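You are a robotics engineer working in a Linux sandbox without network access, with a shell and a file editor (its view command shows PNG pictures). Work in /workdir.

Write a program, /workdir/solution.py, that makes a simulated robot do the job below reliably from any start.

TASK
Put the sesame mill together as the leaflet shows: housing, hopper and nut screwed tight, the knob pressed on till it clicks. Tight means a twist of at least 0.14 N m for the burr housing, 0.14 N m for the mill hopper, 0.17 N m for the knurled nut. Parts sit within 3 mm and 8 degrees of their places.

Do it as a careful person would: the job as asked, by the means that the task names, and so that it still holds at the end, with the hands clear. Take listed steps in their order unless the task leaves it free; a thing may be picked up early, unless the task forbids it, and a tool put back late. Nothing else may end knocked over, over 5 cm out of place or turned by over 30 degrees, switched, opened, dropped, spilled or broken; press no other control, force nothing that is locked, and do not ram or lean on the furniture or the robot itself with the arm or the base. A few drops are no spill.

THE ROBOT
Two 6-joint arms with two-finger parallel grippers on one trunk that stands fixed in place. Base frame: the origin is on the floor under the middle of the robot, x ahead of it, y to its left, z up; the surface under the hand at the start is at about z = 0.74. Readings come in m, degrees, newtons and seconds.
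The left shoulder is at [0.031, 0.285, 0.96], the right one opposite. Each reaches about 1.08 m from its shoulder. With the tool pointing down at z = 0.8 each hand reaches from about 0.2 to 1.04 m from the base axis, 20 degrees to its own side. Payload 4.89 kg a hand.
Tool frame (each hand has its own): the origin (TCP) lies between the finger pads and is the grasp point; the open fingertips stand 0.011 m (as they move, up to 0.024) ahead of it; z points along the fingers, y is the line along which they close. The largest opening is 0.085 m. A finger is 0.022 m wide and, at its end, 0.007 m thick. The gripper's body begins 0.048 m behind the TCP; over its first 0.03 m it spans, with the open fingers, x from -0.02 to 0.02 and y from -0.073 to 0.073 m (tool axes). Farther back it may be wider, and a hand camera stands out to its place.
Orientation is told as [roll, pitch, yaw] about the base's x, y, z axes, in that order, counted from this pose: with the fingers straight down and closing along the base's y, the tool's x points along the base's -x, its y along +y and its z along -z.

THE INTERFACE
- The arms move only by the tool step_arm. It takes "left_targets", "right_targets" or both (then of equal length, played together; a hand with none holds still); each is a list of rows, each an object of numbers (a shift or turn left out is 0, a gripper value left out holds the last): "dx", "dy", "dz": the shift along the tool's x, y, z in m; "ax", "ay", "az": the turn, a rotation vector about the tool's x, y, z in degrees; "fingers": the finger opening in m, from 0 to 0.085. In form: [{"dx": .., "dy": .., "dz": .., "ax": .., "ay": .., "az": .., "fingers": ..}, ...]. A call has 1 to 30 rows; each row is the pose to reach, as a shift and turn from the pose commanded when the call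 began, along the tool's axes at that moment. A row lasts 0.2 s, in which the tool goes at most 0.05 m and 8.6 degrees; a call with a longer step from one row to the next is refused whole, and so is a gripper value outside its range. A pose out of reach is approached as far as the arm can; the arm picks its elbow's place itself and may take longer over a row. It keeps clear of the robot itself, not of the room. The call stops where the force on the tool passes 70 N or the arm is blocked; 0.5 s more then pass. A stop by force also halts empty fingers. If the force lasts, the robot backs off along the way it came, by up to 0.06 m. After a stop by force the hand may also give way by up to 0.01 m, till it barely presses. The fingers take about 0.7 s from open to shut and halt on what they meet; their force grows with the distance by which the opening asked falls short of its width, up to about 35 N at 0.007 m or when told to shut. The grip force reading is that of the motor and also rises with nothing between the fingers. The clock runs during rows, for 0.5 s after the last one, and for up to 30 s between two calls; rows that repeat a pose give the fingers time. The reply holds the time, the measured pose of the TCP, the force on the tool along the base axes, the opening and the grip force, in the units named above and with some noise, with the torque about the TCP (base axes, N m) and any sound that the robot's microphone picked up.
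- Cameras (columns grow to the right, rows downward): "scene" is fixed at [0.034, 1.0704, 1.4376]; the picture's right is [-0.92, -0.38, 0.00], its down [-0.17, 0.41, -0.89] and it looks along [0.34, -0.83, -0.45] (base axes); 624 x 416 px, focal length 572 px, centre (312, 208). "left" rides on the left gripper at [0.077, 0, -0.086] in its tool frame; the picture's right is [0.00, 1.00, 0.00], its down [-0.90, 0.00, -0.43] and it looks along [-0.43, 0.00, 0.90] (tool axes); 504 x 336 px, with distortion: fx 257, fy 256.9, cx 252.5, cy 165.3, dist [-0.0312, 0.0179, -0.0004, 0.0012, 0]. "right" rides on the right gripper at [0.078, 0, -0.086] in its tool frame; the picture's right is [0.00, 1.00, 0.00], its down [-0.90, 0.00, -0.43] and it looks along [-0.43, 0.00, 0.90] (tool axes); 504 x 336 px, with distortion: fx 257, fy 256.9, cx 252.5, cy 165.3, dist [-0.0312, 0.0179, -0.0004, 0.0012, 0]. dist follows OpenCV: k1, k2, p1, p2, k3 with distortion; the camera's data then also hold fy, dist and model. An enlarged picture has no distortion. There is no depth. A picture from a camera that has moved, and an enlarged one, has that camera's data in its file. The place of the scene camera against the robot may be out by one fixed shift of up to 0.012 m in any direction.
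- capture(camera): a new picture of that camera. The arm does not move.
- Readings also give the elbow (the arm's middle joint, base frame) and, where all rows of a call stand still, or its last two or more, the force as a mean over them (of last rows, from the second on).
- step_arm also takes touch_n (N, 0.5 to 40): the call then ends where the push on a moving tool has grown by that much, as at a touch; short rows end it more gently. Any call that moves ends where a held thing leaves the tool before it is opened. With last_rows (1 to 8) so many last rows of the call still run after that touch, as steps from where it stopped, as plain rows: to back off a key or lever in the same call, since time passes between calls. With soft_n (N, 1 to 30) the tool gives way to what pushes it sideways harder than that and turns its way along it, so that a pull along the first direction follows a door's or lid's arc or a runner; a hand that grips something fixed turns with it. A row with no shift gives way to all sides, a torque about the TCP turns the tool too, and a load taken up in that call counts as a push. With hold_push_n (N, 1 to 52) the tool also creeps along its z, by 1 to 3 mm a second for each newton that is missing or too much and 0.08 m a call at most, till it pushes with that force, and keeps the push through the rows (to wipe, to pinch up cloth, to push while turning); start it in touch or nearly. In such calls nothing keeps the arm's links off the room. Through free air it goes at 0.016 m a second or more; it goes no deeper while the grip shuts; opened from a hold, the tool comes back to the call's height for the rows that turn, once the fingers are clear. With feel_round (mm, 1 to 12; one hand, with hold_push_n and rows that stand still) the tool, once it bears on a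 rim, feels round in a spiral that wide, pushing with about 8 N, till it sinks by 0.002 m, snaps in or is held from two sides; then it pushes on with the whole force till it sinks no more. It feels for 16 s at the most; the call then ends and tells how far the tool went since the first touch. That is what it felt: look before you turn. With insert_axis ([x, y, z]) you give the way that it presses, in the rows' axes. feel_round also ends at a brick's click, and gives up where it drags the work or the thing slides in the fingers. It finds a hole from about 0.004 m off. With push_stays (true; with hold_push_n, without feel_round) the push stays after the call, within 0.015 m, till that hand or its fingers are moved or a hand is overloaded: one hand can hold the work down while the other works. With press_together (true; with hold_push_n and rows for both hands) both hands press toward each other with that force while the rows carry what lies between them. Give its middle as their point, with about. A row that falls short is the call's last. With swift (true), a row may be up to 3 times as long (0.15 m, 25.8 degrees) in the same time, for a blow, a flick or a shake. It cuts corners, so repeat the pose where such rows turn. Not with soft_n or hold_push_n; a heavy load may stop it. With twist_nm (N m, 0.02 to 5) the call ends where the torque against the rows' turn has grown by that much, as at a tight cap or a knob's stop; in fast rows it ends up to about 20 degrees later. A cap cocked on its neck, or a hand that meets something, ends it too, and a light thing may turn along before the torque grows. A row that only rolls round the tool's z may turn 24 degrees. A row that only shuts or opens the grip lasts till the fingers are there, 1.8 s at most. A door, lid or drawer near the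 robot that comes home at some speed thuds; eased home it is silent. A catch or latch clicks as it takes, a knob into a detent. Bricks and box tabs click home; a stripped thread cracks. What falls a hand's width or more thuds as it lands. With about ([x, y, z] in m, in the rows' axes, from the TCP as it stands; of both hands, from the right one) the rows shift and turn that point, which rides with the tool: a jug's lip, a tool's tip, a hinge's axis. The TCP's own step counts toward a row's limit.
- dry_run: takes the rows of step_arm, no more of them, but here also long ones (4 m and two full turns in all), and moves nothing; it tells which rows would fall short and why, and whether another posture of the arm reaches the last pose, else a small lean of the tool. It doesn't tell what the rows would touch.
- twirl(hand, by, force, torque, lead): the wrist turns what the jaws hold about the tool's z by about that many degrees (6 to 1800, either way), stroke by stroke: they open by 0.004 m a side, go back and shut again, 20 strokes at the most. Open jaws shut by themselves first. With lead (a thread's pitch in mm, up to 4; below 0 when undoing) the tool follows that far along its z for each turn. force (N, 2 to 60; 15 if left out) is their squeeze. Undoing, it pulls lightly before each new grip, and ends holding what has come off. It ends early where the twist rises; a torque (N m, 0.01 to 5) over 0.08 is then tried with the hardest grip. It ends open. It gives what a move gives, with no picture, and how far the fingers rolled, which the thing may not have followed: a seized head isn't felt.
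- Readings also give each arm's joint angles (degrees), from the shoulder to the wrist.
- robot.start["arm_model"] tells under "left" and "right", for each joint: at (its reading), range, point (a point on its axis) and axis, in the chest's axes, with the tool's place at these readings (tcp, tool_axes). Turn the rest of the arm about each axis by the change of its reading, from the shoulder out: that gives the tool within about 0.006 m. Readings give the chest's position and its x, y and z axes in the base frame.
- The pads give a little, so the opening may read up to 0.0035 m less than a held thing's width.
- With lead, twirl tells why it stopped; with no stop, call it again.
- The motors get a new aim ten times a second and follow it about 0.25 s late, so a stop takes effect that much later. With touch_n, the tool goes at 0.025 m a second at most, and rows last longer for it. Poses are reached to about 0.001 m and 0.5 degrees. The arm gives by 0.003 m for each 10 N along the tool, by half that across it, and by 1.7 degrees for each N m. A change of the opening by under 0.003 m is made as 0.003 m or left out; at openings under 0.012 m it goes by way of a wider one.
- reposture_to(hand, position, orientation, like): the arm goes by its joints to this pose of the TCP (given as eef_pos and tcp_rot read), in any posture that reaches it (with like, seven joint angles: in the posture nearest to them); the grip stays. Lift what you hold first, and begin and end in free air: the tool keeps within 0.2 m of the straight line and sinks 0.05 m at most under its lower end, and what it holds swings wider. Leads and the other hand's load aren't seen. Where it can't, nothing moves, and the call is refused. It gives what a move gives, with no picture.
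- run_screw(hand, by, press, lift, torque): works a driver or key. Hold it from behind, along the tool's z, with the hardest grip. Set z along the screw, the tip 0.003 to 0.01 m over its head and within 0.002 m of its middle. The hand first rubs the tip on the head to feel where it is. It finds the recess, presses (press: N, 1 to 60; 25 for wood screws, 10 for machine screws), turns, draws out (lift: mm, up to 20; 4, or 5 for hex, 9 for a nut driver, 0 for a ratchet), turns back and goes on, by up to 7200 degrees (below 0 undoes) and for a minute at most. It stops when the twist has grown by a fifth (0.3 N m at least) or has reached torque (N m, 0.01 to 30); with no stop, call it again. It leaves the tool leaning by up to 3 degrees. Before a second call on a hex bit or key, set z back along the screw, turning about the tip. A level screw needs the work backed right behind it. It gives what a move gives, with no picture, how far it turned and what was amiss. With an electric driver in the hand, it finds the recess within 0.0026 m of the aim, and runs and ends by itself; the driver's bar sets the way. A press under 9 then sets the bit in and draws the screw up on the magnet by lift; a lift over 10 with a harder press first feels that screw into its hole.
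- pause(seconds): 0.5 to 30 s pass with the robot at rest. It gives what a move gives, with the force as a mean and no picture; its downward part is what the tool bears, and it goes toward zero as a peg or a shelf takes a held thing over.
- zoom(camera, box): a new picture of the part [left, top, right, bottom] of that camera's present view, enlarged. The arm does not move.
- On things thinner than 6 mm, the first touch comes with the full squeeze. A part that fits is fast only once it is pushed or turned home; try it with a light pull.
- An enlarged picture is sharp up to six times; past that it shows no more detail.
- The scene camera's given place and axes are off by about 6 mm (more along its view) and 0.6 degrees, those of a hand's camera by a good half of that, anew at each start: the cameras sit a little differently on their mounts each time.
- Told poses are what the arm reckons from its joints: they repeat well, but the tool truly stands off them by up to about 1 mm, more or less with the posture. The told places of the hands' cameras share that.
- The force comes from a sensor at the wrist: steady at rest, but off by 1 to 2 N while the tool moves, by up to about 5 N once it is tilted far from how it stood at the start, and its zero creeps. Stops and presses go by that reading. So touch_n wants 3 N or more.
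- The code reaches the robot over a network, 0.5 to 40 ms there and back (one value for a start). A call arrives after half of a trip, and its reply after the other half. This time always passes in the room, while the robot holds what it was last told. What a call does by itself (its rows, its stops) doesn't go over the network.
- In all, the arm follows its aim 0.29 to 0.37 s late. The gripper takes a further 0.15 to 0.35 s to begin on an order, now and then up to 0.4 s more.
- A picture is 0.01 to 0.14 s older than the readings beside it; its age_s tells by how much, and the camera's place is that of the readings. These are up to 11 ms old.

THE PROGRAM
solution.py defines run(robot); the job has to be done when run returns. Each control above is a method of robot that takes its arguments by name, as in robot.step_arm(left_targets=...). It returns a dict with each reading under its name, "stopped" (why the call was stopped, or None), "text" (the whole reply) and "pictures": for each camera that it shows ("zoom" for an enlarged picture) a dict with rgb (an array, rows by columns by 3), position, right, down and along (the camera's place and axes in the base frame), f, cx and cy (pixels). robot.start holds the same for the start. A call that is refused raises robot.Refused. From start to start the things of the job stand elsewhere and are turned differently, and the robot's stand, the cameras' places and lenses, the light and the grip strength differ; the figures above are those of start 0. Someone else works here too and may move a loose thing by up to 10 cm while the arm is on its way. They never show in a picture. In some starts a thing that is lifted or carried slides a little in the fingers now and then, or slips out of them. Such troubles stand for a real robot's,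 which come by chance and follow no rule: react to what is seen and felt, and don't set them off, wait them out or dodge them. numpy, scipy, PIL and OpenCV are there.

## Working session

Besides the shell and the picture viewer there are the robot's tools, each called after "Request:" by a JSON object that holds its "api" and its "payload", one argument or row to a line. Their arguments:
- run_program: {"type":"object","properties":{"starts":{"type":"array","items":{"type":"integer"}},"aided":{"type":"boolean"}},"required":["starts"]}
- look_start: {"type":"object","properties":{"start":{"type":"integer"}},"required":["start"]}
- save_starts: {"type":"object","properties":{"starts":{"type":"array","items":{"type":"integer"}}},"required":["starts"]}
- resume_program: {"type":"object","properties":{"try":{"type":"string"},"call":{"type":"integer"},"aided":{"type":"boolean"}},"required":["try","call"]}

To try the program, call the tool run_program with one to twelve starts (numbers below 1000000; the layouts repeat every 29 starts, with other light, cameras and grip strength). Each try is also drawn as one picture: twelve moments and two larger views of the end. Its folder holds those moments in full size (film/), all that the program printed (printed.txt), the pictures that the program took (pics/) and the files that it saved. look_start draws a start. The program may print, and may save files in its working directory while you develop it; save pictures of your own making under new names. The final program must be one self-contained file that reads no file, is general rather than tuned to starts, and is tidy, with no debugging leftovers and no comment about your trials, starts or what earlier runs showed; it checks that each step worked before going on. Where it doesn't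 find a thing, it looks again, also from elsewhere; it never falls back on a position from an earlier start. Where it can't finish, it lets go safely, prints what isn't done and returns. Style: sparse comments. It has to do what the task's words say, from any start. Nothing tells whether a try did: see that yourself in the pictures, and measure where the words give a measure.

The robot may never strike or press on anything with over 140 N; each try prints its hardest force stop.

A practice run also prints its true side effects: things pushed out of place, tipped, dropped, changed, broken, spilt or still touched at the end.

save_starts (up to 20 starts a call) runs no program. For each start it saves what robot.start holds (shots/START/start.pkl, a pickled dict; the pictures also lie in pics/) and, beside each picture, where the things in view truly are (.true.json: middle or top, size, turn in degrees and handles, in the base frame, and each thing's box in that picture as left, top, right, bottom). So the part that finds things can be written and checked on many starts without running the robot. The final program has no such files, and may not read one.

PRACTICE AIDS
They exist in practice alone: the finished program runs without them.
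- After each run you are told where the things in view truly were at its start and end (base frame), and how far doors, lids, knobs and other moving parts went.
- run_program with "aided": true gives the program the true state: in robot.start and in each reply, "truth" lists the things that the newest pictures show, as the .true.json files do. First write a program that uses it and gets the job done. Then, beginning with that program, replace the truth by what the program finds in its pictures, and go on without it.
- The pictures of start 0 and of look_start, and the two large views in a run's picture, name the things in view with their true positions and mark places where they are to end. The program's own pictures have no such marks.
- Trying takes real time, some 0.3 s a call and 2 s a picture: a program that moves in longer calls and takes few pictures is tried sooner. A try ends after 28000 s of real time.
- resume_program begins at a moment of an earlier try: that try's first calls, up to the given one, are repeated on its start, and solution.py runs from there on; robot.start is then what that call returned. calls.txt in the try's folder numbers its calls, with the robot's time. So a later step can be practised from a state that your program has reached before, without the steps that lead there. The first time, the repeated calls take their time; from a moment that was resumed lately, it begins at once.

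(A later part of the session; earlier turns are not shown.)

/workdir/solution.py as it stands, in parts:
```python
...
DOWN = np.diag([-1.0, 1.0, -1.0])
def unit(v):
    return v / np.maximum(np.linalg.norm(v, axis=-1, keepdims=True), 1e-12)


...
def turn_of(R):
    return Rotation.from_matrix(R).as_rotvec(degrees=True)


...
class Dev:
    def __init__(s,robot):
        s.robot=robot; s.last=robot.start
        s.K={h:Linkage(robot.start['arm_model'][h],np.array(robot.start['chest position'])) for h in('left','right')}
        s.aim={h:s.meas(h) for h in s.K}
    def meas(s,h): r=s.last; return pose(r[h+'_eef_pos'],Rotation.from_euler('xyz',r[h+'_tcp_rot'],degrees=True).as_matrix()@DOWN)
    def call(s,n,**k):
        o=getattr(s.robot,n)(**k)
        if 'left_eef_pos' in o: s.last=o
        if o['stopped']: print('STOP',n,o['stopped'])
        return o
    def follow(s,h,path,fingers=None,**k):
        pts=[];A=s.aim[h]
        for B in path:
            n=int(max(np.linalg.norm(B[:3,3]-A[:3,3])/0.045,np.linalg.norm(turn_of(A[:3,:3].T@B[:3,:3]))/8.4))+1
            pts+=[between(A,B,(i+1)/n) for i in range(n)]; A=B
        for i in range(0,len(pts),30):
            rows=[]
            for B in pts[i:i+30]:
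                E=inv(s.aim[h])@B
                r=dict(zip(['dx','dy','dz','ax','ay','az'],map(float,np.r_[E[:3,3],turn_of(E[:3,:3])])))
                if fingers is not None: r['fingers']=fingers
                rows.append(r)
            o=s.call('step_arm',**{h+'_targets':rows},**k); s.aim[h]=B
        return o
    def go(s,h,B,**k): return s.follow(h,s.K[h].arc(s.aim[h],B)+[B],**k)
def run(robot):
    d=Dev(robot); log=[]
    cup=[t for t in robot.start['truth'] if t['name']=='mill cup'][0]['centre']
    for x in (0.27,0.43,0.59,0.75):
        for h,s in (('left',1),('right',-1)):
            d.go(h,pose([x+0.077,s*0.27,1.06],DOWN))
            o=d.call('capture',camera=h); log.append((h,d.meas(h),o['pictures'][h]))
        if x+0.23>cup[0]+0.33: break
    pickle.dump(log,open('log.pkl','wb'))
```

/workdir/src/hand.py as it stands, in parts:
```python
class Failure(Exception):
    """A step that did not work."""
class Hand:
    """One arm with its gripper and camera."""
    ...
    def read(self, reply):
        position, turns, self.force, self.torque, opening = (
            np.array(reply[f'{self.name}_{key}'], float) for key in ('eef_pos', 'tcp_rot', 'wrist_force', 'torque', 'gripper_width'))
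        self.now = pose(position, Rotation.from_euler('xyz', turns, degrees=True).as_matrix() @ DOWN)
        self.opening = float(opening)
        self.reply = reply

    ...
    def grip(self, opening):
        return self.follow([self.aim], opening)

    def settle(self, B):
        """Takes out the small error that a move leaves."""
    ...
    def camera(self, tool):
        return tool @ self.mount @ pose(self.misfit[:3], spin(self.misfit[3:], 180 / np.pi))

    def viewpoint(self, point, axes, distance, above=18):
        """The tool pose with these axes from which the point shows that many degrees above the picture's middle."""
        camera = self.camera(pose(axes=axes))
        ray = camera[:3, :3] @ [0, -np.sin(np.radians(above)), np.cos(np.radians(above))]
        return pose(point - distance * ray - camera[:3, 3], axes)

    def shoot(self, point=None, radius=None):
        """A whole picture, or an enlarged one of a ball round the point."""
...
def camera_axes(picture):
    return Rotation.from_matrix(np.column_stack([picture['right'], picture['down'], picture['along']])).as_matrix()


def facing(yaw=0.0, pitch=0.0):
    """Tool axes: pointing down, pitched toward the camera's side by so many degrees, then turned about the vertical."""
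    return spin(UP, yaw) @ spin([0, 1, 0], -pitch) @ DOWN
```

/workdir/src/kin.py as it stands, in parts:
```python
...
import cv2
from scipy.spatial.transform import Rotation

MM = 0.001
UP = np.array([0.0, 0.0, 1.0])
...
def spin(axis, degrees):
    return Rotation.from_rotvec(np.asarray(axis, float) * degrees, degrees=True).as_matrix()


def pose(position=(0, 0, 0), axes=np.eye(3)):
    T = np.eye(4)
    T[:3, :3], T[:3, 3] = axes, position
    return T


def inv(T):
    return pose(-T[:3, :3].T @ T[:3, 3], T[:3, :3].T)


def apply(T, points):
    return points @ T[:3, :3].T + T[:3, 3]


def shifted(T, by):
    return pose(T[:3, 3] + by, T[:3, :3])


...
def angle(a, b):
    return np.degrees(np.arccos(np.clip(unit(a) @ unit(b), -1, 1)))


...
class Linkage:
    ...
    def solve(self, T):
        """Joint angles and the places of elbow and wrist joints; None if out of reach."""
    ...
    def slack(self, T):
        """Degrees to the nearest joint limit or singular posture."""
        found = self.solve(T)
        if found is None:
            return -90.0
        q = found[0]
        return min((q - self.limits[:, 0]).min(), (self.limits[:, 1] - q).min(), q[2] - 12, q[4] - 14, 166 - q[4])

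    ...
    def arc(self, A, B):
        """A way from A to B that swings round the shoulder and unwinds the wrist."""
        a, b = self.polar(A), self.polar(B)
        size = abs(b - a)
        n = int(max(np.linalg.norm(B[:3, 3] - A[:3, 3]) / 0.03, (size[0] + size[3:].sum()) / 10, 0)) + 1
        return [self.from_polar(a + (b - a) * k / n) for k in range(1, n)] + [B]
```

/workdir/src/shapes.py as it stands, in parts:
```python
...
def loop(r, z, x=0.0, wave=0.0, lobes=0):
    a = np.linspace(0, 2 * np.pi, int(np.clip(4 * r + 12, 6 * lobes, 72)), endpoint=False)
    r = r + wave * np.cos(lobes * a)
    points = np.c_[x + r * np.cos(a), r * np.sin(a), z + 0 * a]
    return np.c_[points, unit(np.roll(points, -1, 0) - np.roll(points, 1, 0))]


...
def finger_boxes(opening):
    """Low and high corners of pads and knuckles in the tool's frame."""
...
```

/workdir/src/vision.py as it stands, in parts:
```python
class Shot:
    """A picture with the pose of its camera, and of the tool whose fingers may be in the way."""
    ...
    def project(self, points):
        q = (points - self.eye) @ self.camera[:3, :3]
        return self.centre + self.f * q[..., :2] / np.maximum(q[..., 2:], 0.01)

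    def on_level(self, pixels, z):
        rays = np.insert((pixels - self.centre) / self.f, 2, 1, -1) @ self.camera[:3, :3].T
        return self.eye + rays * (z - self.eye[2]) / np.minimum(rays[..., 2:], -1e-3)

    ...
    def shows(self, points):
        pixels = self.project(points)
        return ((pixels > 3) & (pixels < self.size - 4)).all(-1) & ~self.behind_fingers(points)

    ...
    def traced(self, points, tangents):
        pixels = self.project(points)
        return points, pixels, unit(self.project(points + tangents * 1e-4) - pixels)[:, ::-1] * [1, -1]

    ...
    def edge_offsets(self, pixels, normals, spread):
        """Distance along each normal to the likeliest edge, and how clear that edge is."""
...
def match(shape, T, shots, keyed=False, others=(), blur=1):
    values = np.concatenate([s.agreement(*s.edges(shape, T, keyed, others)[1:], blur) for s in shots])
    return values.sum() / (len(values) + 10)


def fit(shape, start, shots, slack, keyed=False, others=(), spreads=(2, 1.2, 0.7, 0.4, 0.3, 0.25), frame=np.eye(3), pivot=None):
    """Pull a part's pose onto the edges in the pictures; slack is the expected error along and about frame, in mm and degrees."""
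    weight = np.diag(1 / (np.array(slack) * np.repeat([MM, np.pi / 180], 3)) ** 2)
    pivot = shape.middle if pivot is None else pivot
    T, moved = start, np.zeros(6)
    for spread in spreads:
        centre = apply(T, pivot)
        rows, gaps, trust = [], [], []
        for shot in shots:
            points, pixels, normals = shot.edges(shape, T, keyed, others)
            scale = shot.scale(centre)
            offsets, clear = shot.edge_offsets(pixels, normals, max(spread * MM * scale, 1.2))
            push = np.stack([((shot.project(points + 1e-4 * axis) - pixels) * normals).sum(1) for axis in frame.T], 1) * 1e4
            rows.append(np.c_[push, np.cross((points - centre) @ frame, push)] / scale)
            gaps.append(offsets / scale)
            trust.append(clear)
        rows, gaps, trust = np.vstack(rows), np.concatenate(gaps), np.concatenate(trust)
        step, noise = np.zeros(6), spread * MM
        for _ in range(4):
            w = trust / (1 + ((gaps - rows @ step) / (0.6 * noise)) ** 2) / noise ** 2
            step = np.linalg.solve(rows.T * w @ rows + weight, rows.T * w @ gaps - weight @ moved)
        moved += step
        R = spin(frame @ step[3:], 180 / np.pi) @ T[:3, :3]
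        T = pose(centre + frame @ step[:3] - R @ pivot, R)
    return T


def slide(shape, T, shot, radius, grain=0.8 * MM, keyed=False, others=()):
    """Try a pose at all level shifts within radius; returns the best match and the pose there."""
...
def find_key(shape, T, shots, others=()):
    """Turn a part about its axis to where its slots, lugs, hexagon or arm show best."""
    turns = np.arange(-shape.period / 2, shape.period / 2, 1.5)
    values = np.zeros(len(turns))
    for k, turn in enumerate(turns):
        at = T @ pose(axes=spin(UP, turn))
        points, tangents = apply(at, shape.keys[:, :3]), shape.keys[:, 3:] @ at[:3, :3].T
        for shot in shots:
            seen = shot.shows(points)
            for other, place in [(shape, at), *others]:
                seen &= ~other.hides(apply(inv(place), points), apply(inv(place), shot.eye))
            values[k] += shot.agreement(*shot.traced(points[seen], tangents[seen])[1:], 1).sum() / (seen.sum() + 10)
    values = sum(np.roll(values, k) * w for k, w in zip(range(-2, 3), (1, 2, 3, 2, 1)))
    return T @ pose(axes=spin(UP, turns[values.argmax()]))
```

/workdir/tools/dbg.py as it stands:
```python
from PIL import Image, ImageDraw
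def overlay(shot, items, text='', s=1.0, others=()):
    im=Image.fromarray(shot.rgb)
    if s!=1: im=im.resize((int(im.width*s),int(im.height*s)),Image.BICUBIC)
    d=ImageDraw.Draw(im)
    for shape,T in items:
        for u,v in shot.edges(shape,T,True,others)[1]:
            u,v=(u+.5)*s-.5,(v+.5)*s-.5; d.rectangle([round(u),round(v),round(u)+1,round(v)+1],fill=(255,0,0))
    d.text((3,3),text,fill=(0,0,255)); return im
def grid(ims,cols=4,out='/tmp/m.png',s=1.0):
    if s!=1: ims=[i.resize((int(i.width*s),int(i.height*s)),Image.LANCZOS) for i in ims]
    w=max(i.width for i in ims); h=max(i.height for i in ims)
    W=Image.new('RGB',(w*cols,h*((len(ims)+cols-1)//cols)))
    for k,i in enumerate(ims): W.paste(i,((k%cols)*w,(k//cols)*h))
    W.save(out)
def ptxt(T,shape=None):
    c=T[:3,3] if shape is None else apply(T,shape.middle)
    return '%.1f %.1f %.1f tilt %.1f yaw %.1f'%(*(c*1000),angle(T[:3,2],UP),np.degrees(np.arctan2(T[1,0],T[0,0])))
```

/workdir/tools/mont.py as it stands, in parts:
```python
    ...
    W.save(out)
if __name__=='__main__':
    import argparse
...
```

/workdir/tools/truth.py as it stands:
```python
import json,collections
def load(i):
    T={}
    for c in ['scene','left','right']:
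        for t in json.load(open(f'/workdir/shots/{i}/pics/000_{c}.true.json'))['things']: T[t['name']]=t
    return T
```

```bash
cd /workdir; cat > src/scene.py <<'E'


BOARD = 9 * MM
LYING = {'knob': (83, 0.0107), 'sleeve': (90, 0.0075)}


class Solid:
    """A box, or with two half sizes a cylinder, round the origin of T."""

    def __init__(self, T, *half):
        self.back, self.half = inv(T), np.array(half)

    def distance(self, points):
        q = apply(self.back, points)
        if len(self.half) == 2:
            q = np.c_[np.hypot(q[:, 0], q[:, 1]), q[:, 2]]
        q = abs(q) - self.half
        return np.linalg.norm(np.maximum(q, 0), axis=1) + np.minimum(q.max(1), 0)


def solids_of(name, T):
    shape = SHAPES[name]
    if name == 'cup':
        return [Solid(T @ pose((0, 0, 0.006)), 0.043, 0.006), Solid(T @ pose(shape.middle), 0.03, 0.023)]
    if name == 'shaft':
        return [Solid(T @ pose(shape.middle), 0.004, shape.height / 2), Solid(T @ pose((0, 0, 0.012)), 0.007, 0.002)]
    found = [Solid(T @ pose(shape.middle), shape.radius, shape.height / 2)]
    if name == 'ring':
        found.append(Solid(T @ pose(shape.middle), 0.0243, 0.003, 0.003))
    if name == 'crank':
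        found += [Solid(T @ pose((0.04, 0, 0.002)), 0.034, 0.006, 0.002), Solid(T @ pose((PIN, 0, 0.01)), 0.003, 0.008)]
    return found


def hull(opening):
    """Balls (x, y, z, r) that fill out the gripper and its camera, in the tool's frame."""
    balls = []
    for low, high in [*finger_boxes(opening), [(-0.02, -0.04, -0.08), (0.02, 0.04, -0.048)]]:
        ticks = [np.linspace(a, b, int((b - a) / 0.009) + 2) for a, b in zip(low, high)]
        balls.append(np.stack(np.meshgrid(*ticks, [0]), -1).reshape(-1, 4))
    body = [(0, 0, z, 0.04) for z in np.arange(-0.11, -0.24, -0.025)]
    return np.vstack(balls + body + [(0.08, 0, -0.096, 0.024), (0.055, 0, -0.115, 0.018)])


def balls_of(name):
    """Balls round a part, in its own frame."""
    shape = SHAPES[name]
    points = np.vstack([shape.rims[::4, :3], shape.keys[::4, :3], np.outer(np.linspace(0, 2, 12), shape.middle)])
    return np.c_[points, np.full(len(points), 0.002)]


def posture(tilt, heading):
    """Axes of a part whose top leans by tilt toward the heading."""
    return spin(UP, heading) @ spin([0, 1, 0], tilt)


def yaw_of(T):
    return np.degrees(np.arctan2(T[1, 0], T[0, 0]))


def tilt_of(T):
    return angle(T[:3, 2], UP)


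class Scene:
    """Where things are, and how to move among them."""

    def __init__(self, hands):
        self.hands = hands
        self.table = 0.74
        self.parts = {}
        self.fixtures = []
        self.loads = {}

    def solids(self, without=()):
        table = Solid(pose((0, 0, self.table - 1)), 3, 3, 1)
        return [table] + self.fixtures + [s for name, T in self.parts.items() if name not in without for s in solids_of(name, T)]

    def body(self, hand, opening=None, loaded=True):
        balls = hull(hand.opening if opening is None else opening)
        if loaded and hand in self.loads:
            name, held = self.loads[hand]
            load = balls_of(name)
            balls = np.vstack([balls, np.c_[apply(held, load[:, :3]), load[:, 3]]])
        return balls

    def room(self, hand, poses, balls, solids):
        """The least gap between the arm and the solids over these poses; below 0 where one is out of reach."""
        if min(hand.links.slack(T) for T in poses) < 2:
            return -1.0
        points, radii = [], []
        for T in poses:
            elbow, *wrist = hand.links.solve(T)[1]
            points += [apply(T, balls[:, :3]), wrist, np.linspace(elbow, wrist[0], 6)]
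            radii += [balls[:, 3], [0.06] * 3, [0.05] * 6]
        points, radii = np.vstack(points), np.concatenate(radii)
        return min((solid.distance(points) - radii).min() for solid in solids)

    def route(self, hand, A, B, opening=None):
        """The lowest clear way from A to B: up, across and down."""
        balls, solids = self.body(hand, opening), self.solids()
        for height in np.arange(min(A[2, 3], B[2, 3]), self.table + 0.5, 0.015):
            a, b = (shifted(T, UP * max(height - T[2, 3], 0)) for T in (A, B))
            if self.room(hand, [a, b], balls, solids) > 0.014:
                way = hand.links.arc(a, b)
                if self.room(hand, way, balls, solids) > 0.014:
                    return [a] * 3 * (height > A[2, 3]) + way + [b, B] * (height > B[2, 3])
        raise Failure(f'the {hand.name} arm finds no clear way')

    def travel(self, hand, B, opening=None):
        stopped = hand.follow(self.route(hand, hand.aim, B, opening), opening, rest=2)
        if stopped:
            raise Failure(f'the {hand.name} arm was stopped: {stopped}')

    def clear(self, hand, T, gap=0.015):
        return self.room(hand, [T], self.body(hand), self.solids()) > gap

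    def calibrate(self, hand):
        """Learns how the camera sits on its mount from views of the cup's mouth; this also gives the table's height."""
        cup = SHAPES['cup']
        mouth = loop(20.98, 46) * ([MM] * 3 + [1] * 3)
        seen = []
        for yaw, pitch, distance, above in ((0, 0, 0.3, 22), (0, 0, 0.2, 22), (0, 28, 0.2, 0), (-90, 0, 0.2, 0),
                                            (-90, 0, 0.2, 22), (90, 0, 0.2, 0), (90, 0, 0.2, 22)):
            top = apply(self.parts['cup'], UP * cup.height)
            view = hand.viewpoint(top, facing(yaw, pitch), distance, above)
            if not self.clear(hand, view):
                continue
            self.travel(hand, view)
            shot = hand.shoot(top, 0.036)
            T = fit(cup, slide(cup, self.parts['cup'], shot, 0.012)[1], [shot], [3, 3, 5, 0.5, 0.5, 1])
            points = apply(T, mouth[:, :3])
            _, pixels, normals = shot.traced(points[shot.shows(points)], mouth[shot.shows(points), 3:])
            offsets, clear = shot.edge_offsets(pixels, normals, 2.5)
            seen.append((shot, (pixels + normals * offsets[:, None])[clear > 0.3]))

        def gaps(x):
            hand.misfit = x[:6] * MM
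            found = [x[:6] * 0.02]
            for shot, pixels in seen:
                shot.camera = hand.camera(shot.tool)
                found.append(np.linalg.norm(shot.on_level(pixels, x[8] * MM)[:, :2] / MM - x[6:8], axis=1) - 20.98)
            return np.concatenate(found)

        best = least_squares(gaps, np.r_[hand.misfit, top] / MM, loss='soft_l1', f_scale=0.15)
        error = np.percentile(abs(gaps(best.x)), 90)
        print('calibrate', hand.name, len(seen), best.x.round(2), round(error, 3))  # DEV
        self.parts['cup'] = pose(best.x[6:] * MM - UP * cup.height)
        self.table = self.parts['cup'][2, 3]
        return error

    def view_from_above(self, hand, point, distance, above=18):
        views = (hand.viewpoint(point, facing(yaw * hand.side, pitch), distance + more, above)
                 for more in (0, 0.04, 0.1) for pitch in (0, 15, -15) for yaw in (0, 45, -45, 90, -90, 135, -135))
        for view in views:
            if self.clear(hand, view):
                return view
        raise Failure(f'the {hand.name} arm cannot look there')

    def guesses(self, name, middle):
        """Poses in which a loose part may rest with its middle over that point."""
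        shape = SHAPES[name]
        rests = [(0, 0, level + shape.height / 2) for level in (0, BOARD)]
        if name in LYING:
            tilt, height = LYING[name]
            rests += [(tilt, heading, level + height) for heading in range(0, 360, 10) for level in (0, BOARD)]
            rests += [(56, heading, 0.016) for heading in range(0, 360, 15)]
        elif name in ('housing', 'ring', 'hopper', 'lid'):
            rests += [(tilt, heading, shape.height / 2 + 0.007) for tilt in (11, 22) for heading in range(0, 360, 30)]
        elif name == 'crank':
            rests = [(0, 0, 0.019 + shape.height / 2)]
        return [pose((*middle[:2], self.table + height), posture(tilt, heading)) @ pose(-shape.middle) for tilt, heading, height in rests]

    def locate(self, hand, name):
        """Measures a part from two sides of the place where it was last seen; False if it is not there."""
        shape, before = SHAPES[name], self.parts[name]
        middle = apply(before, shape.middle)
        top = middle + UP * shape.height / 2 * abs(before[2, 2])
        view = self.view_from_above(hand, top, 0.165)
        self.travel(hand, view)
        radius = (0.012 if name == 'shaft' else shape.reach) + 0.012
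        shots = [hand.shoot(top if name == 'shaft' else middle, radius)]
        others = [(SHAPES[other], T) for other, T in self.parts.items() if other != name and np.linalg.norm(T[:3, 3] - middle) < 0.09]
        tried = sorted((slide(shape, T, shots[0], 0.01, others=others) for T in self.guesses(name, middle)), key=lambda t: -t[0])
        poses = [fit(shape, T, shots, [3, 3, 4, 6, 6, 6], others=others) for _, T in tried[:8]]
        self.travel(hand, self.view_from_above(hand, middle, 0.19 + (shape.height / 2 if name == 'shaft' else 0), -3))
        shots.append(hand.shoot(middle, shape.reach + 0.008))
        poses = [fit(shape, T, shots, [3, 3, 5, 6, 6, 6], others=others) for T in poses]
        T = max(poses, key=lambda T: match(shape, T, shots, others=others))
        quality = match(shape, T, shots, others=others)
        free = T  # DEV
        if tilt_of(T) < 5:
            T = fit(shape, pose(apply(T, shape.middle) - shape.middle), shots, [2, 2, 2, 0.01, 0.01, 1], others=others)
        if shape.period:
            T = find_key(shape, T, shots, others)
            T = fit(shape, T, shots, [1, 1, 1, 0.01, 0.01, 3], True, others, (0.7, 0.4, 0.3), T[:3, :3])
        note('locate', name, shots, T, 'match %.2f free %s' % (quality, ptxt(free)))  # DEV
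        self.parts[name] = T
        return quality > 0.3
E
python - <<'E'
import re
s=open('/workdir/src/vision.py').read()
s=s.replace("[1:], 1).sum() / (seen.sum() + 10)\n    values = sum","[1:], 1).sum()\n    values = sum")
open('/workdir/src/vision.py','w').write(s)
s=open('/workdir/src/kin.py').read()
s=s.replace("from scipy.spatial","from scipy.optimize import least_squares\nfrom scipy.spatial")
open('/workdir/src/kin.py','w').write(s)
E
cat > src/dev.py <<'E'


# ---- dev wrapper
import pickle, base64, zlib, traceback, io
from PIL import Image, ImageDraw
np.set_printoptions(suppress=True, linewidth=200)
LOG = []
COUNT = [0]
NAMES = dict(cup='mill cup', shaft='mill shaft', cone='cone burr', ring='ring burr', sleeve='spacer sleeve', lid='hopper lid', crank='mill crank',
             housing='burr housing', hopper='mill hopper', nut='knurled nut', knob='crank knob')


def ptxt(T):
    return '(%.1f %.1f %.1f t%.1f>%.0f y%.1f)' % (*(T[:3, 3] * 1000), angle(T[:3, 2], UP), np.degrees(np.arctan2(T[1, 2], T[0, 2])), yaw_of(T))


def note(tag, name, shots, T, text=''):
    print('[%d]' % COUNT[0], tag, name, '' if T is None else ptxt(T), text)
    LOG.append((COUNT[0], tag, name, [{k: v for k, v in s.__dict__.items() if k != 'cache'} for s in shots], T, text))


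class Proxy:
    def __init__(self, robot):
        self.__dict__['r'] = robot

    def __getattr__(self, k):
        v = getattr(self.r, k)
        if k in ('start', 'Refused'):
            return v

        def f(**a):
            COUNT[0] += 1
            o = v(**a)
            if o['stopped'] and VERBOSE:
                print('[%d] STOP' % COUNT[0], o['stopped'][:200])
            for line in o['text'].split('\n'):
                if 'sound' in line.lower() or 'microphone' in line.lower():
                    print('[%d] SOUND' % COUNT[0], line[:200])
            return o
        return f


VERBOSE = True


def snapshot(job, tag):
    state = dict(count=COUNT[0], job={k: v for k, v in job.__dict__.items() if k not in ('hands', 'robot', 'loads', 'fixtures', 'left', 'right')},
                 loads={h.name: v for h, v in job.loads.items()}, fixtures=[(s.back, s.half) for s in job.fixtures],
                 hands=[{k: v for k, v in h.__dict__.items() if k not in ('robot', 'links', 'reply')} for h in job.hands])
    pickle.dump(state, open('state_%s.pkl' % tag, 'wb'))
    print('[%d] snapshot %s' % (COUNT[0], tag))


def restore(job):
    state = pickle.loads(zlib.decompress(base64.b64decode(STATE)))
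    COUNT[0] = state['count']
    job.__dict__.update(state['job'])
    for h, d in zip(job.hands, state['hands']):
        h.__dict__.update(d)
    job.loads = {h: state['loads'][h.name] for h in job.hands if h.name in state['loads']}
    job.fixtures = [Solid(inv(b), *half) for b, half in state['fixtures']]


def true_survey(job):
    have = {t['name']: t for t in job.robot.start['truth']}
    best = min(TRUTH, key=lambda L: sum(np.abs(np.array(L[n]['centre']) - have[n]['centre']).sum() for n in have if n in L))
    for k, n in NAMES.items():
        t = best[n]
        R = spin(UP, t['yaw']) if t['tilt'] < 45 else posture(t['tilt'], t['yaw'])
        job.parts[k] = pose(t['centre'], R) @ pose(-SHAPES[k].middle - ([0.032, 0, 0.003] if k == 'crank' else np.zeros(3)))
    for n in ('burr board', 'crank board'):
        job.fixtures.append(Solid(pose((*best[n]['centre'][:2], 0.74), spin(UP, best[n]['yaw'])), 0.13, 0.14, 0.009))
    t = best['mill leaflet']
    job.fixtures.append(Solid(pose(t['centre'], spin(UP, t['yaw'] + 90) @ spin([0, 1, 0], 36)) @ pose((0.1, 0, 0)), 0.1, 0.21, 0.165))
    job.fixtures.append(Solid(pose((t['centre'][0] + 1.19, 0, 1)), 1, 3, 3))


class Proxy0(Proxy):
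    pass


def run(robot):
    if 'arm_model' not in robot.start:
        robot.start.update(pickle.loads(zlib.decompress(base64.b64decode(MODEL))))
    try:
        main(Proxy(robot))
    except Exception:
        print(traceback.format_exc())
    finally:
        pickle.dump(LOG, open('log.pkl', 'wb'))
E
cat > tools/build.py <<'E'
import sys, pickle, zlib, base64, re, argparse
a=argparse.ArgumentParser(); a.add_argument('--exp'); a.add_argument('--state'); a.add_argument('--final',action='store_true'); a.add_argument('--out',default='/workdir/solution.py')
a=a.parse_args()
import os
parts=[p for p in ['kin','shapes','vision','hand','survey','scene','job'] if os.path.exists(f'/workdir/src/{p}.py')]
s=''.join(open(f'/workdir/src/{p}.py').read() for p in parts)
enc=lambda o: repr(base64.b64encode(zlib.compress(pickle.dumps(o))).decode())
if a.final:
    s=''.join(l for l in s.splitlines(True) if not l.rstrip().endswith('# DEV'))
else:
    s=s.replace('def run(robot):','def main(robot):')
    s+=open('/workdir/src/dev.py').read()
    exec(open('/workdir/tools/truth.py').read())
    st=pickle.load(open('/workdir/shots/0/start.pkl','rb'))
    pics={h:dict(st['pictures'][h],rgb=st['pictures'][h]['rgb']*0) for h in('left','right')}
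    s+='\nMODEL = '+enc({'arm_model':st['arm_model'],'pictures':pics,'chest position':st['chest position']})+'\n'
    if a.exp:
        s+='TRUTH = pickle.loads(zlib.decompress(base64.b64decode(%s)))\n'%enc([load(i) for i in range(29)])
    s+='STATE = '+(enc(pickle.load(open(a.state,'rb'))) if a.state else 'None')+'\n'
    if a.exp: s+='\n\n'+open(a.exp).read()
open(a.out,'w').write(s)
compile(s,'solution.py','exec')
E
python -c "
exec(open('tools/truth.py').read())
for i in range(29):
    T=load(i); print(i,len(T),end='; ')
"
```

```text
0 14; 1 14; 2 14; 3 14; 4 13; 5 14; 6 14; 7 14; 8 13; 9 14; 10 13; 11 14; 12 14; 13 14; 14 15; 15 14; 16 14; 17 14; 18 14; 19 14; 20 13; 21 14; 22 14; 23 14; 24 14; 25 14; 26 14; 27 13; 28 14; 
```

```bash
cd /workdir; cat > src/job.py <<'E'


# width, height of the fingertips over the part's foot, directions in which the jaws may close
GRIPS = {
    'housing': (58, 5, range(0, 360, 15)), 'shaft': (7, 72, range(0, 360, 60)), 'cone': (17, 15, range(0, 360, 60)),
    'ring': (40.8, 17.5, range(0, 360, 15)), 'sleeve': (15, 25, range(0, 360, 15)), 'hopper': (58, 30, range(0, 360, 15)),
    'lid': (58, 8.5, range(0, 360, 15)), 'crank': (19, 3, (90, 270)), 'nut': (24, 3.5, range(0, 360, 15)),
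    'knob': (24, 12, range(0, 360, 15))}
SEATS = {'housing': 38, 'shaft': 39.2, 'cone': 53, 'ring': 52.2, 'sleeve': 79, 'hopper': 60, 'lid': 103, 'crank': 124, 'nut': 136.5}


def backed(T, by):
    return T @ pose((0, 0, -by))


class Job(Scene):
    def __init__(self, robot):
        self.robot = robot
        super().__init__([Hand(robot, 'left'), Hand(robot, 'right')])
        self.left, self.right = self.hands

    def park(self, hand):
        self.travel(hand, pose((0.42, hand.side * 0.55, self.table + 0.33), DOWN))

    def plan_grasp(self, hand, name):
        """The tool's pose and opening with most room round the part."""
        width, height, directions = GRIPS[name]
        T, solids, options = self.parts[name], self.solids([name]), []
        for spare in (18, 10):
            opening = (width + spare) * MM
            balls = self.body(hand, opening)
            for direction in directions:
                G = T @ pose((0, 0, height * MM + tip(width * MM)), spin(UP, direction - 90) @ DOWN)
                room = self.room(hand, [G, backed(G, 0.02), backed(G, 0.05)], balls, solids[1:])
                awkward = angle(G[:3, 0], DOWN[:, 0]) / 180
                options.append((min(room, 0.008) / MM - 2 * awkward + spare / 8, room, G, opening))
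        return max(options, key=lambda option: option[0])[1:]

    def pick(self, hand, name):
        if not self.locate(hand, name):
            raise Failure(f'the {name} is not where it was')
        room, G, opening = self.plan_grasp(hand, name)
        width, height, _ = GRIPS[name]
        above = backed(G, SHAPES[name].height - height * MM + 0.012)
        self.travel(hand, above, opening)
        hand.settle(above)
        hand.follow([G], touch_n=4, rest=1)
        hand.settle(G)
        hand.grip(0)
        held = inv(hand.now) @ self.parts.pop(name)
        print('[%d] gripped' % COUNT[0], name, hand.opening, hand.reply[hand.name + '_finger_force'], 'room %.1f' % (room / MM))  # DEV
        self.loads[hand] = name, held
        hand.follow([shifted(hand.aim, UP * 0.03)], pace=0.5, rest=1)

    def inspect(self, hand):
        """Measures how the part sits in the fingers."""
        name, held = self.loads[hand]
        shape = SHAPES[name]
        shot = hand.shoot(apply(hand.now @ held, shape.middle), shape.reach + 0.004)
        T = fit(shape, shot.tool @ held, [shot], [0.7, 0.7, 1, 1, 1.5, 2], bool(shape.period), frame=shot.tool[:3, :3])
        note('held', name, [shot], T, 'match %.2f %s -> %s' % (match(shape, T, [shot]), ptxt(inv(pose(axes=DOWN)) @ held), ptxt(inv(pose(axes=DOWN)) @ inv(shot.tool) @ T)))  # DEV
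        self.loads[hand] = name, inv(shot.tool) @ T
E
mkdir -p exp; cat > exp/e1.py <<'E'
def show(hand, tag=''):
    print('[%d]' % COUNT[0], tag, ptxt(hand.now @ pose(axes=DOWN)), 'F', hand.force, 'T', hand.torque, 'w %.1f' % (hand.opening * 1000))


def over_mill(job, hand, name, top, base, R=DOWN):
    """look at the mill with the part in the hand"""
    shape = SHAPES[base]
    T = job.parts[base]
    point = np.r_[T[:2, 3], job.table + top]
    held = job.loads[hand][1]
    view = pose(point - R @ [0.058, 0, 0] + UP * (held[2, 3] + 0.02), R)
    job.travel(hand, view)
    shot = hand.shoot(point, max(shape.radius, 0.012) + 0.004 if base != 'cup' else 0.036)
    T = slide(shape, T, shot, 0.004)[1]
    T = fit(shape, T, [shot], [2, 2, 0.5, 0.1, 0.1, 1])
    note('mill', base, [shot], T, 'match %.2f' % match(shape, T, [shot]))
    return T


def main(robot):
    job = Job(robot)
    true_survey(job)
    L, R = job.hands
    job.park(R)
    job.calibrate(L)
    job.pick(L, 'housing')
    T = over_mill(job, L, 'housing', 0.046, 'cup')
    job.parts['cup'] = T
    job.inspect(L)
    held = job.loads[L][1]
    yaw = yaw_of(pose(axes=DOWN) @ held)
    target = pose(T[:3, 3] + UP * 0.038, spin(UP, yaw)) @ inv(held)
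    job.travel(L, shifted(target, UP * 0.025))
    L.follow([shifted(target, UP * 0.012)], rest=2)
    L.settle(shifted(target, UP * 0.012))
    show(L, 'above')
    L.follow([target], touch_n=4)
    show(L, 'touch')
    print('height over seat', (L.now[2, 3] - target[2, 3]) * 1000)
    print(L.reply['text'])
    snapshot(job, 'housing_on')
    for i in range(4):
        L.call('pause', seconds=0.5); show(L, 'pause')
    L.call('twirl', hand='left', by=360, force=15, torque=0.25, lead=3)
    show(L, 'twirl')
    print(L.reply['text'])
E
python tools/build.py --exp exp/e1.py && wc solution.py
```

```text
  898  5326 63872 solution.py
```

Request:
{"api": "run_program", "payload": {
  "starts": [18],
  "aided": true
}}

```text
start 18: the program ran to its end; ended at 0 s after 0 calls; force stops 0; side effects: none; picture: runs/009_start18/film.png
truly, at the start (base frame, m): mill cup middle [0.623, -0.077, 0.763], turned 54.0 degrees; mill shaft middle [0.64, 0.159, 0.803], turned -94.0 degrees; cone burr middle [0.607, 0.293, 0.762], turned -23.0 degrees; ring burr middle [0.748, 0.255, 0.752], turned 77.0 degrees; spacer sleeve middle [0.501, 0.447, 0.762], turned -14.0 degrees; hopper lid middle [0.498, -0.432, 0.757], turned 4.0 degrees; mill crank middle [0.664, -0.311, 0.768], turned -94.0 degrees; burr housing middle [0.462, 0.237, 0.764], turned 163.0 degrees; mill hopper middle [0.68, -0.442, 0.774], turned 82.0 degrees; knurled nut middle [0.571, -0.325, 0.757], turned -170.0 degrees; crank knob middle [0.676, -0.206, 0.752], turned -54.0 degrees; crank board middle [0.571, -0.343, 0.749], turned -94.0 degrees; burr board middle [0.556, 0.246, 0.752], turned -94.0 degrees; mill leaflet middle [0.855, -0.01, 0.873], turned -91.0 degrees
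truly, at the end (base frame, m): mill cup middle [0.623, -0.077, 0.763], turned 54.0 degrees; mill shaft middle [0.64, 0.159, 0.803], turned -94.0 degrees; cone burr middle [0.607, 0.293, 0.762], turned -23.0 degrees; ring burr middle [0.748, 0.255, 0.752], turned 77.0 degrees; spacer sleeve middle [0.501, 0.447, 0.762], turned -14.0 degrees; hopper lid middle [0.498, -0.432, 0.757], turned 4.0 degrees; mill crank middle [0.664, -0.311, 0.768], turned -94.0 degrees; burr housing middle [0.462, 0.237, 0.764], turned 163.0 degrees; mill hopper middle [0.68, -0.442, 0.774], turned 82.0 degrees; knurled nut middle [0.571, -0.325, 0.757], turned -170.0 degrees; crank knob middle [0.676, -0.206, 0.752], turned -54.0 degrees; crank board middle [0.571, -0.343, 0.749], turned -94.0 degrees; burr board middle [0.556, 0.246, 0.752], turned -94.0 degrees; mill leaflet middle [0.855, -0.01, 0.873], turned -91.0 degrees
Traceback (most recent call last):
  File "solution.py", line 842, in run
    main(Proxy(robot))
    ~~~~^^^^^^^^^^^^^^
  File "solution.py", line 876, in main
    job.park(R)
    ~~~~~~~~^^^
  File "solution.py", line 717, in park
    self.travel(hand, pose((0.42, hand.side * 0.55, self.table + 0.33), DOWN))
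    ~~~~~~~~~~~^^^^^^^^^^^^^^^^^^^^^^^^^^^^^^^^^^^^^^^^^^^^^^^^^^^^^^^^^^^^^^^
  File "solution.py", line 606, in travel
    stopped = hand.follow(self.route(hand, hand.aim, B, opening), opening, rest=2)
                          ~~~~~~~~~~^^^^^^^^^^^^^^^^^^^^^^^^^^^^
  File "solution.py", line 602, in route
    return [a] * 3 * (height > A[2, 3]) + way + [b, B] * (height > B[2, 3])
           ~~~~~~~~^~~~~~~~~~~~~~~~~~~~
TypeError: can't multiply sequence by non-int of type 'numpy.bool'
```

```bash
cd /workdir; python - <<'E'
s=open('src/scene.py').read()
s=s.replace("return [a] * 3 * (height > A[2, 3]) + way + [b, B] * (height > B[2, 3])","return ([a] * 3 if height > A[2, 3] else []) + way + ([b, B] if height > B[2, 3] else [])")
open('src/scene.py','w').write(s)
E
cat > tools/mock.py <<'E'
"""kinematic mock with a crude renderer: catches crashes before real runs"""
import sys, pickle, os, numpy as np
G={}
exec(compile(open('/workdir/solution.py').read(),'solution.py','exec'),G)
globals().update({k:v for k,v in G.items() if not k.startswith('__')})
exec(open('/workdir/tools/truth.py').read())
class Mock:
    class Refused(Exception): pass
    def __init__(s,i):
        s.start=pickle.load(open(f'/workdir/shots/{i}/start.pkl','rb')); s.truth=load(i); s.start['truth']=list(s.truth.values())
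        s.T={h:pose(s.start[h+'_eef_pos'],Rotation.from_euler('xyz',s.start[h+'_tcp_rot'],degrees=True).as_matrix()@DOWN) for h in('left','right')}
        s.m={h:inv(s.T[h])@pose(s.start['pictures'][h]['position'],camera_axes(s.start['pictures'][h])) for h in s.T}
        s.w={h:0.085 for h in s.T}; s.n=0; s.rows=0; s.pics=0
        s.parts={}
        for k,n in NAMES.items():
            if n in s.truth:
                t=s.truth[n]; R=spin(UP,t['yaw']) if t['tilt']<45 else posture(t['tilt'],t['yaw'])
                s.parts[k]=pose(t['centre'],R)@pose(-SHAPES[k].middle-([0.032,0,0.003] if k=='crank' else np.zeros(3)))
        s.held={}
    def reply(s):
        o=dict(stopped=None,text='',pictures={},t=0)
        for h,T in s.T.items():
            o.update({h+'_eef_pos':T[:3,3].tolist(),h+'_tcp_rot':Rotation.from_matrix(T[:3,:3]@DOWN).as_euler('xyz',degrees=True).tolist(),h+'_wrist_force':[0,0,0],h+'_torque':[0,0,0],h+'_gripper_width':s.w[h],h+'_finger_force':0,h+'_mean force':[0,0,0]})
        return o
    def step_arm(s,**k):
        s.n+=1
        for h in s.T:
            rows=k.get(h+'_targets')
            if not rows: continue
            assert len(rows)<=30; s.rows+=len(rows)
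            A=s.T[h]; P=A
            for r in rows:
                B=A@pose([r.get(x,0) for x in('dx','dy','dz')],spin([r.get(x,0) for x in('ax','ay','az')],1))
                t=turn_of(P[:3,:3].T@B[:3,:3])
                assert np.linalg.norm(B[:3,3]-P[:3,3])<=0.05 and np.linalg.norm(t)<=(24 if np.hypot(*t[:2])<1e-2 else 8.6),(r,t)
                P=B
                if 'fingers' in r:
                    s.w[h]=r['fingers']
                    near=[n for n,T in s.parts.items() if n in GRIPS and np.linalg.norm(apply(inv(B),apply(T,UP*GRIPS[n][1]*MM))-[0,0,0.02])<0.015 and s.w[h]<GRIPS[n][0]*MM]
                    if h in s.held and s.w[h]>GRIPS[s.held[h][0]][0]*MM: del s.held[h]
                    elif h not in s.held and near: s.held[h]=(near[-1],inv(B)@s.parts[near[-1]])
                    if h in s.held: s.w[h]=GRIPS[s.held[h][0]][0]*MM
                if h in s.held: s.parts[s.held[h][0]]=B@s.held[h][1]
            s.T[h]=P
        return s.reply()
    def pause(s,**k): return s.reply()
    def twirl(s,**k): return s.reply()
    def pic(s,h,f,c):
        s.pics+=1
        C=s.T[h]@s.m[h]; p=dict(position=C[:3,3],right=C[:3,0],down=C[:3,1],along=C[:3,2],f=f,cx=c[0],cy=c[1],rgb=np.zeros((332,504,3),np.uint8))
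        sh=Shot(p,C,s.T[h],s.w[h]); im=np.full((332,504,3),60,np.uint8)
        a=np.linspace(0,2*np.pi,73); quads=[]
        for j,(n,T) in enumerate(s.parts.items()):
            u=sh.project(apply(T,SHAPES[n].middle))
            if np.abs(u-[252,166]).max()>900: continue
            sec=SHAPES[n].section
            for (r0,z0),(r1,z1) in zip(sec,np.roll(sec,-1,0)):
                P0=apply(T,np.c_[r0*np.cos(a),r0*np.sin(a),z0+0*a]); P1=apply(T,np.c_[r1*np.cos(a),r1*np.sin(a),z1+0*a])
                Q=np.stack([P0[:-1],P0[1:],P1[1:],P1[:-1]],1); N=np.c_[(z1-z0)*np.cos(a[1:]),(z1-z0)*np.sin(a[1:]),(r0-r1)+0*a[1:]]@T[:3,:3].T; N=unit(N)
                for q,nn in zip(Q,N):
                    if nn@(sh.eye-q.mean(0))>0: quads.append((-np.linalg.norm(q.mean(0)-sh.eye),sh.project(q),140+60*nn[2]+int(z0*900)%50))
        for d,q,c in sorted(quads,key=lambda t:t[0]): cv2.fillConvexPoly(im,np.int32(np.clip(q,-9000,9000)*16),(c,c,c),cv2.LINE_8,4)
        p['rgb']=im; return p
    def capture(s,camera): return dict(stopped=None,text='',pictures={camera:s.pic(camera,257.,(252.5,165.3))})
    def zoom(s,camera,box):
        k=504/(box[2]-box[0]); assert box[0]>=0 and box[1]>=0 and box[2]<=504 and box[3]<=336,box
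        return dict(stopped=None,text='',pictures={'zoom':s.pic(camera,257.*k,((252.5-box[0])*k,(165.3-box[1])*k))})
if __name__=='__main__':
    os.makedirs('/tmp/mock',exist_ok=True); os.chdir('/tmp/mock')
    for i in sys.argv[1:]:
        m=Mock(int(i)); G['COUNT'][0]=0; G['run'](m); print('calls',m.n,'rows',m.rows,'pics',m.pics)
E
python tools/build.py --exp exp/e1.py && time python tools/mock.py 18
```

```text
calibrate left 7 [ -0.03   0.13  -0.83  -0.81   0.25  -0.17 623.   -77.   786.37] 0.18
[20] locate housing (461.8 237.0 749.9 t0.0>-7 y-90.5) match 0.71 free (461.7 237.0 750.0 t0.2>-6 y0.0)
[23] gripped housing 0.058 0 room 11.4
[26] mill cup (622.9 -77.0 741.2 t0.0>-170 y0.0) match 0.77
[27] held housing (680.7 -77.0 806.5 t0.2>-4 y-90.3) match 0.73 (0.0 -0.0 -24.3 t0.0>-177 y-90.0) -> (-0.3 -0.0 -24.2 t0.2>-4 y-90.3)
[29] above (623.0 -77.0 815.3 t0.2>176 y0.0) F [0. 0. 0.] T [0. 0. 0.] w 58.0
[30] touch (623.0 -77.0 803.3 t0.2>176 y0.0) F [0. 0. 0.] T [0. 0. 0.] w 58.0
height over seat 0.0

[30] snapshot housing_on
[31] pause (623.0 -77.0 803.3 t0.2>176 y0.0) F [0. 0. 0.] T [0. 0. 0.] w 58.0
[32] pause (623.0 -77.0 803.3 t0.2>176 y0.0) F [0. 0. 0.] T [0. 0. 0.] w 58.0
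[33] pause (623.0 -77.0 803.3 t0.2>176 y0.0) F [0. 0. 0.] T [0. 0. 0.] w 58.0
[34] pause (623.0 -77.0 803.3 t0.2>176 y0.0) F [0. 0. 0.] T [0. 0. 0.] w 58.0
[35] twirl (623.0 -77.0 803.3 t0.2>176 y0.0) F [0. 0. 0.] T [0. 0. 0.] w 58.0

calls 19 rows 154 pics 11
real	0m2.697s
user	0m2.574s
sys	0m0.179s
```

Request:
{"api": "run_program", "payload": {
  "starts": [18],
  "aided": true
}}

```text
start 18: the program ran to its end; ended at 81 s after 42 calls; force stops 0; side effects: none; picture: runs/010_start18/film.png
truly, at the start (base frame, m): mill cup middle [0.623, -0.077, 0.763], turned 54.0 degrees; mill shaft middle [0.64, 0.159, 0.803], turned -94.0 degrees; cone burr middle [0.607, 0.293, 0.762], turned -23.0 degrees; ring burr middle [0.748, 0.255, 0.752], turned 77.0 degrees; spacer sleeve middle [0.501, 0.447, 0.762], turned -14.0 degrees; hopper lid middle [0.498, -0.432, 0.757], turned 4.0 degrees; mill crank middle [0.664, -0.311, 0.768], turned -94.0 degrees; burr housing middle [0.462, 0.237, 0.764], turned 163.0 degrees; mill hopper middle [0.68, -0.442, 0.774], turned 82.0 degrees; knurled nut middle [0.571, -0.325, 0.757], turned -170.0 degrees; crank knob middle [0.676, -0.206, 0.752], turned -54.0 degrees; crank board middle [0.571, -0.343, 0.749], turned -94.0 degrees; burr board middle [0.556, 0.246, 0.752], turned -94.0 degrees; mill leaflet middle [0.855, -0.01, 0.873], turned -91.0 degrees
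truly, at the end (base frame, m): mill cup middle [0.623, -0.071, 0.763], turned 49.0 degrees; mill shaft middle [0.64, 0.159, 0.803], turned -94.0 degrees; cone burr middle [0.607, 0.293, 0.762], turned -23.0 degrees; ring burr middle [0.748, 0.255, 0.752], turned 77.0 degrees; spacer sleeve middle [0.501, 0.447, 0.762], turned -14.0 degrees; hopper lid middle [0.498, -0.432, 0.757], turned 4.0 degrees; mill crank middle [0.664, -0.311, 0.768], turned -94.0 degrees; burr housing middle [0.623, -0.071, 0.795], turned 165.0 degrees; mill hopper middle [0.68, -0.442, 0.774], turned 82.0 degrees; knurled nut middle [0.571, -0.325, 0.757], turned -170.0 degrees; crank knob middle [0.676, -0.206, 0.752], turned -54.0 degrees; mill leaflet middle [0.855, -0.01, 0.873], turned -91.0 degrees; crank board middle [0.571, -0.343, 0.749], turned -94.0 degrees; burr board middle [0.556, 0.246, 0.752], turned -94.0 degrees
w 57.7
[37] STOP stopped in row 1 (left hand): the force on the tool changed by as much as was asked; the commanded pose now lies on the row's line, as far along as the tool got
[37] touch (622.7 -77.8 807.9 t0.4>0 y0.1) F [0.  0.4 0.5] T [-0.04  0.01  0.  ] w 57.7
height over seat 4.889163102121952
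t: 56.0
left_eef_pos: [0.6227, -0.0778, 0.8079]
left_tcp_rot: [0.0, 0.4, 0.1]
left_wrist_force: [0.0, 0.4, 0.5]
left_torque: [-0.04, 0.01, 0.0]
left_gripper_width: 0.0577
left_finger_force: 36.4
left_joint angles: [31.2, 46.1, 0.0, 75.4, 121.1, 89.8, 31.2]
left_elbow: [0.3178, 0.256, 1.2552]
right_eef_pos: [0.42, -0.5498, 1.0703]
right_tcp_rot: [0.0, 0.0, 0.0]
right_wrist_force: [0.4, 0.5, 0.4]
right_torque: [-0.06, 0.04, -0.01]
right_gripper_width: 0.0851
right_finger_force: 0.0
right_joint angles: [-40.3, -17.8, 0.0, 115.5, 97.7, 90.0, -40.3]
right_elbow: [-0.0341, -0.3311, 1.3649]
left joints allow a turn about the tool's z of: [200.0, -140.0]
chest position: [0.0, 0.0001, 0.9599]
chest axes: [[1.0, 0.0, 0.0], [0.0, 1.0, 0.0], [0.0, 0.0, 1.0]]
stopped in row 1 (left hand): the force on the tool changed by as much as was asked; the commanded pose now lies on the row's line, as far along as the tool got
[37] snapshot housing_on
[38] pause (622.7 -77.8 807.9 t0.4>0 y0.1) F [0.  0.2 0.2] T [-0.02 -0.02  0.  ] w 57.7
[39] pause (622.7 -77.8 807.9 t0.4>0 y0.1) F [0.  0.5 0.2] T [-0.07 -0.02  0.  ] w 57.7
[40] pause (622.7 -77.8 807.9 t0.4>0 y0.1) F [0.3 0.2 0.4] T [-0.04  0.01  0.  ] w 57.7
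[41] pause (622.7 -77.8 807.9 t0.4>0 y0.1) F [0.2 0.3 0.4] T [-0.05  0.02  0.01] w 57.7
[42] twirl (622.9 -78.2 805.7 t0.3>-90 y-180.0) F [-0.3  0.5  0. ] T [-0.09 -0.04  0.  ] w 72.5
t: 80.7
left_eef_pos: [0.6229, -0.0782, 0.8057]
left_tcp_rot: [-0.3, 0.0, -180.0]
left_wrist_force: [-0.3, 0.5, 0.0]
left_mean force: [-0.19, 0.54, -0.13]
left_torque: [-0.09, -0.04, 0.0]
left_gripper_width: 0.0725
left_finger_force: 0.0
left_joint angles: [31.3, 46.2, 0.0, 75.5, 121.6, 90.3, -148.6]
left_elbow: [0.3189, 0.2539, 1.254]
right_eef_pos: [0.42, -0.5498, 1.0703]
right_tcp_rot: [0.0, 0.0, 0.0]
right_wrist_force: [0.5, 0.7, 0.4]
right_mean force: [0.54, 0.57, 0.19]
right_torque: [-0.08, 0.06, -0.02]
right_gripper_width: 0.0851
right_finger_force: 0.0
right_joint angles: [-40.3, -17.8, 0.0, 115.5, 97.7, 90.0, -40.3]
right_elbow: [-0.0341, -0.3311, 1.3649]
chest position: [0.0, 0.0001, 0.9599]
chest axes: [[1.0, 0.0, 0.0], [0.0, 1.0, 0.0], [0.0, 0.0, 1.0]]
fingers rolled: 360.0
strokes: 3
```

```bash
cd /workdir; head -16 runs/010_start18/printed.txt; cat > tools/showlog.py <<'E'
import sys,pickle
src=''.join(open(f'/workdir/src/{p}.py').read() for p in ['kin','shapes','vision'])
exec(src); exec(open('/workdir/tools/dbg.py').read())
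def mk(d):
    s=Shot.__new__(Shot); s.__dict__.update(d); s.cache={}; return s
def loadlog(run):
    import glob
    f=glob.glob(f'/workdir/runs/{run}*/log.pkl')[0] if not run.startswith('/') else run
    return [(n,tag,name,[mk(d) for d in shots],T,text) for n,tag,name,shots,T,text in pickle.load(open(f,'rb'))]
if __name__=='__main__':
    import argparse,re
    a=argparse.ArgumentParser(); a.add_argument('run',nargs='+'); a.add_argument('-k',default=''); a.add_argument('-c',type=int,default=3); a.add_argument('-s',type=float,default=1); a.add_argument('-n',action='store_true')
    a=a.parse_args(); ims=[]
    for run in a.run:
      for n,tag,name,shots,T,text in loadlog(run):
        lab=f'{n} {tag} {name}'
        if re.search(a.k,lab):
            for s in shots: ims.append(overlay(s,[(SHAPES[name],T)] if name in SHAPES and T is not None and not a.n else [],run[-7:]+' '+lab+' '+text[:12]))
    print(len(ims)); grid(ims,a.c,s=a.s)
E
python tools/showlog.py 010 -c 2
```

```text
calibrate left 7 [ -2.86   1.3   -5.59   4.16   1.39  -2.53 622.9  -77.53 786.22] 0.159
[20] locate housing (462.2 236.3 749.5 t0.0>62 y-16.6) match 0.75 free (462.2 236.3 749.6 t0.1>64 y0.0)
[29] gripped housing 0.0577 37.4 room 11.0
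[32] mill cup (622.7 -77.6 740.3 t0.1>23 y0.0) match 0.60
[33] held housing (681.2 -77.4 806.6 t0.4>137 y-15.1) match 0.69 (-0.0 -0.3 -24.8 t0.2>180 y-15.2) -> (0.2 -0.1 -24.7 t0.3>161 y-15.3)
[36] above (622.6 -77.7 814.9 t0.4>0 y0.1) F [0.1 0.  0. ] T [-0.02  0.02  0.01] w 57.7
[37] STOP stopped in row 1 (left hand): the force on the tool changed by as much as was asked; the commanded pose now lies on the row's line, as far along as the tool got
[37] touch (622.7 -77.8 807.9 t0.4>0 y0.1) F [0.  0.4 0.5] T [-0.04  0.01  0.  ] w 57.7
height over seat 4.889163102121952
t: 56.0
left_eef_pos: [0.6227, -0.0778, 0.8079]
left_tcp_rot: [0.0, 0.4, 0.1]
left_wrist_force: [0.0, 0.4, 0.5]
left_torque: [-0.04, 0.01, 0.0]
left_gripper_width: 0.0577
left_finger_force: 36.4
4
```

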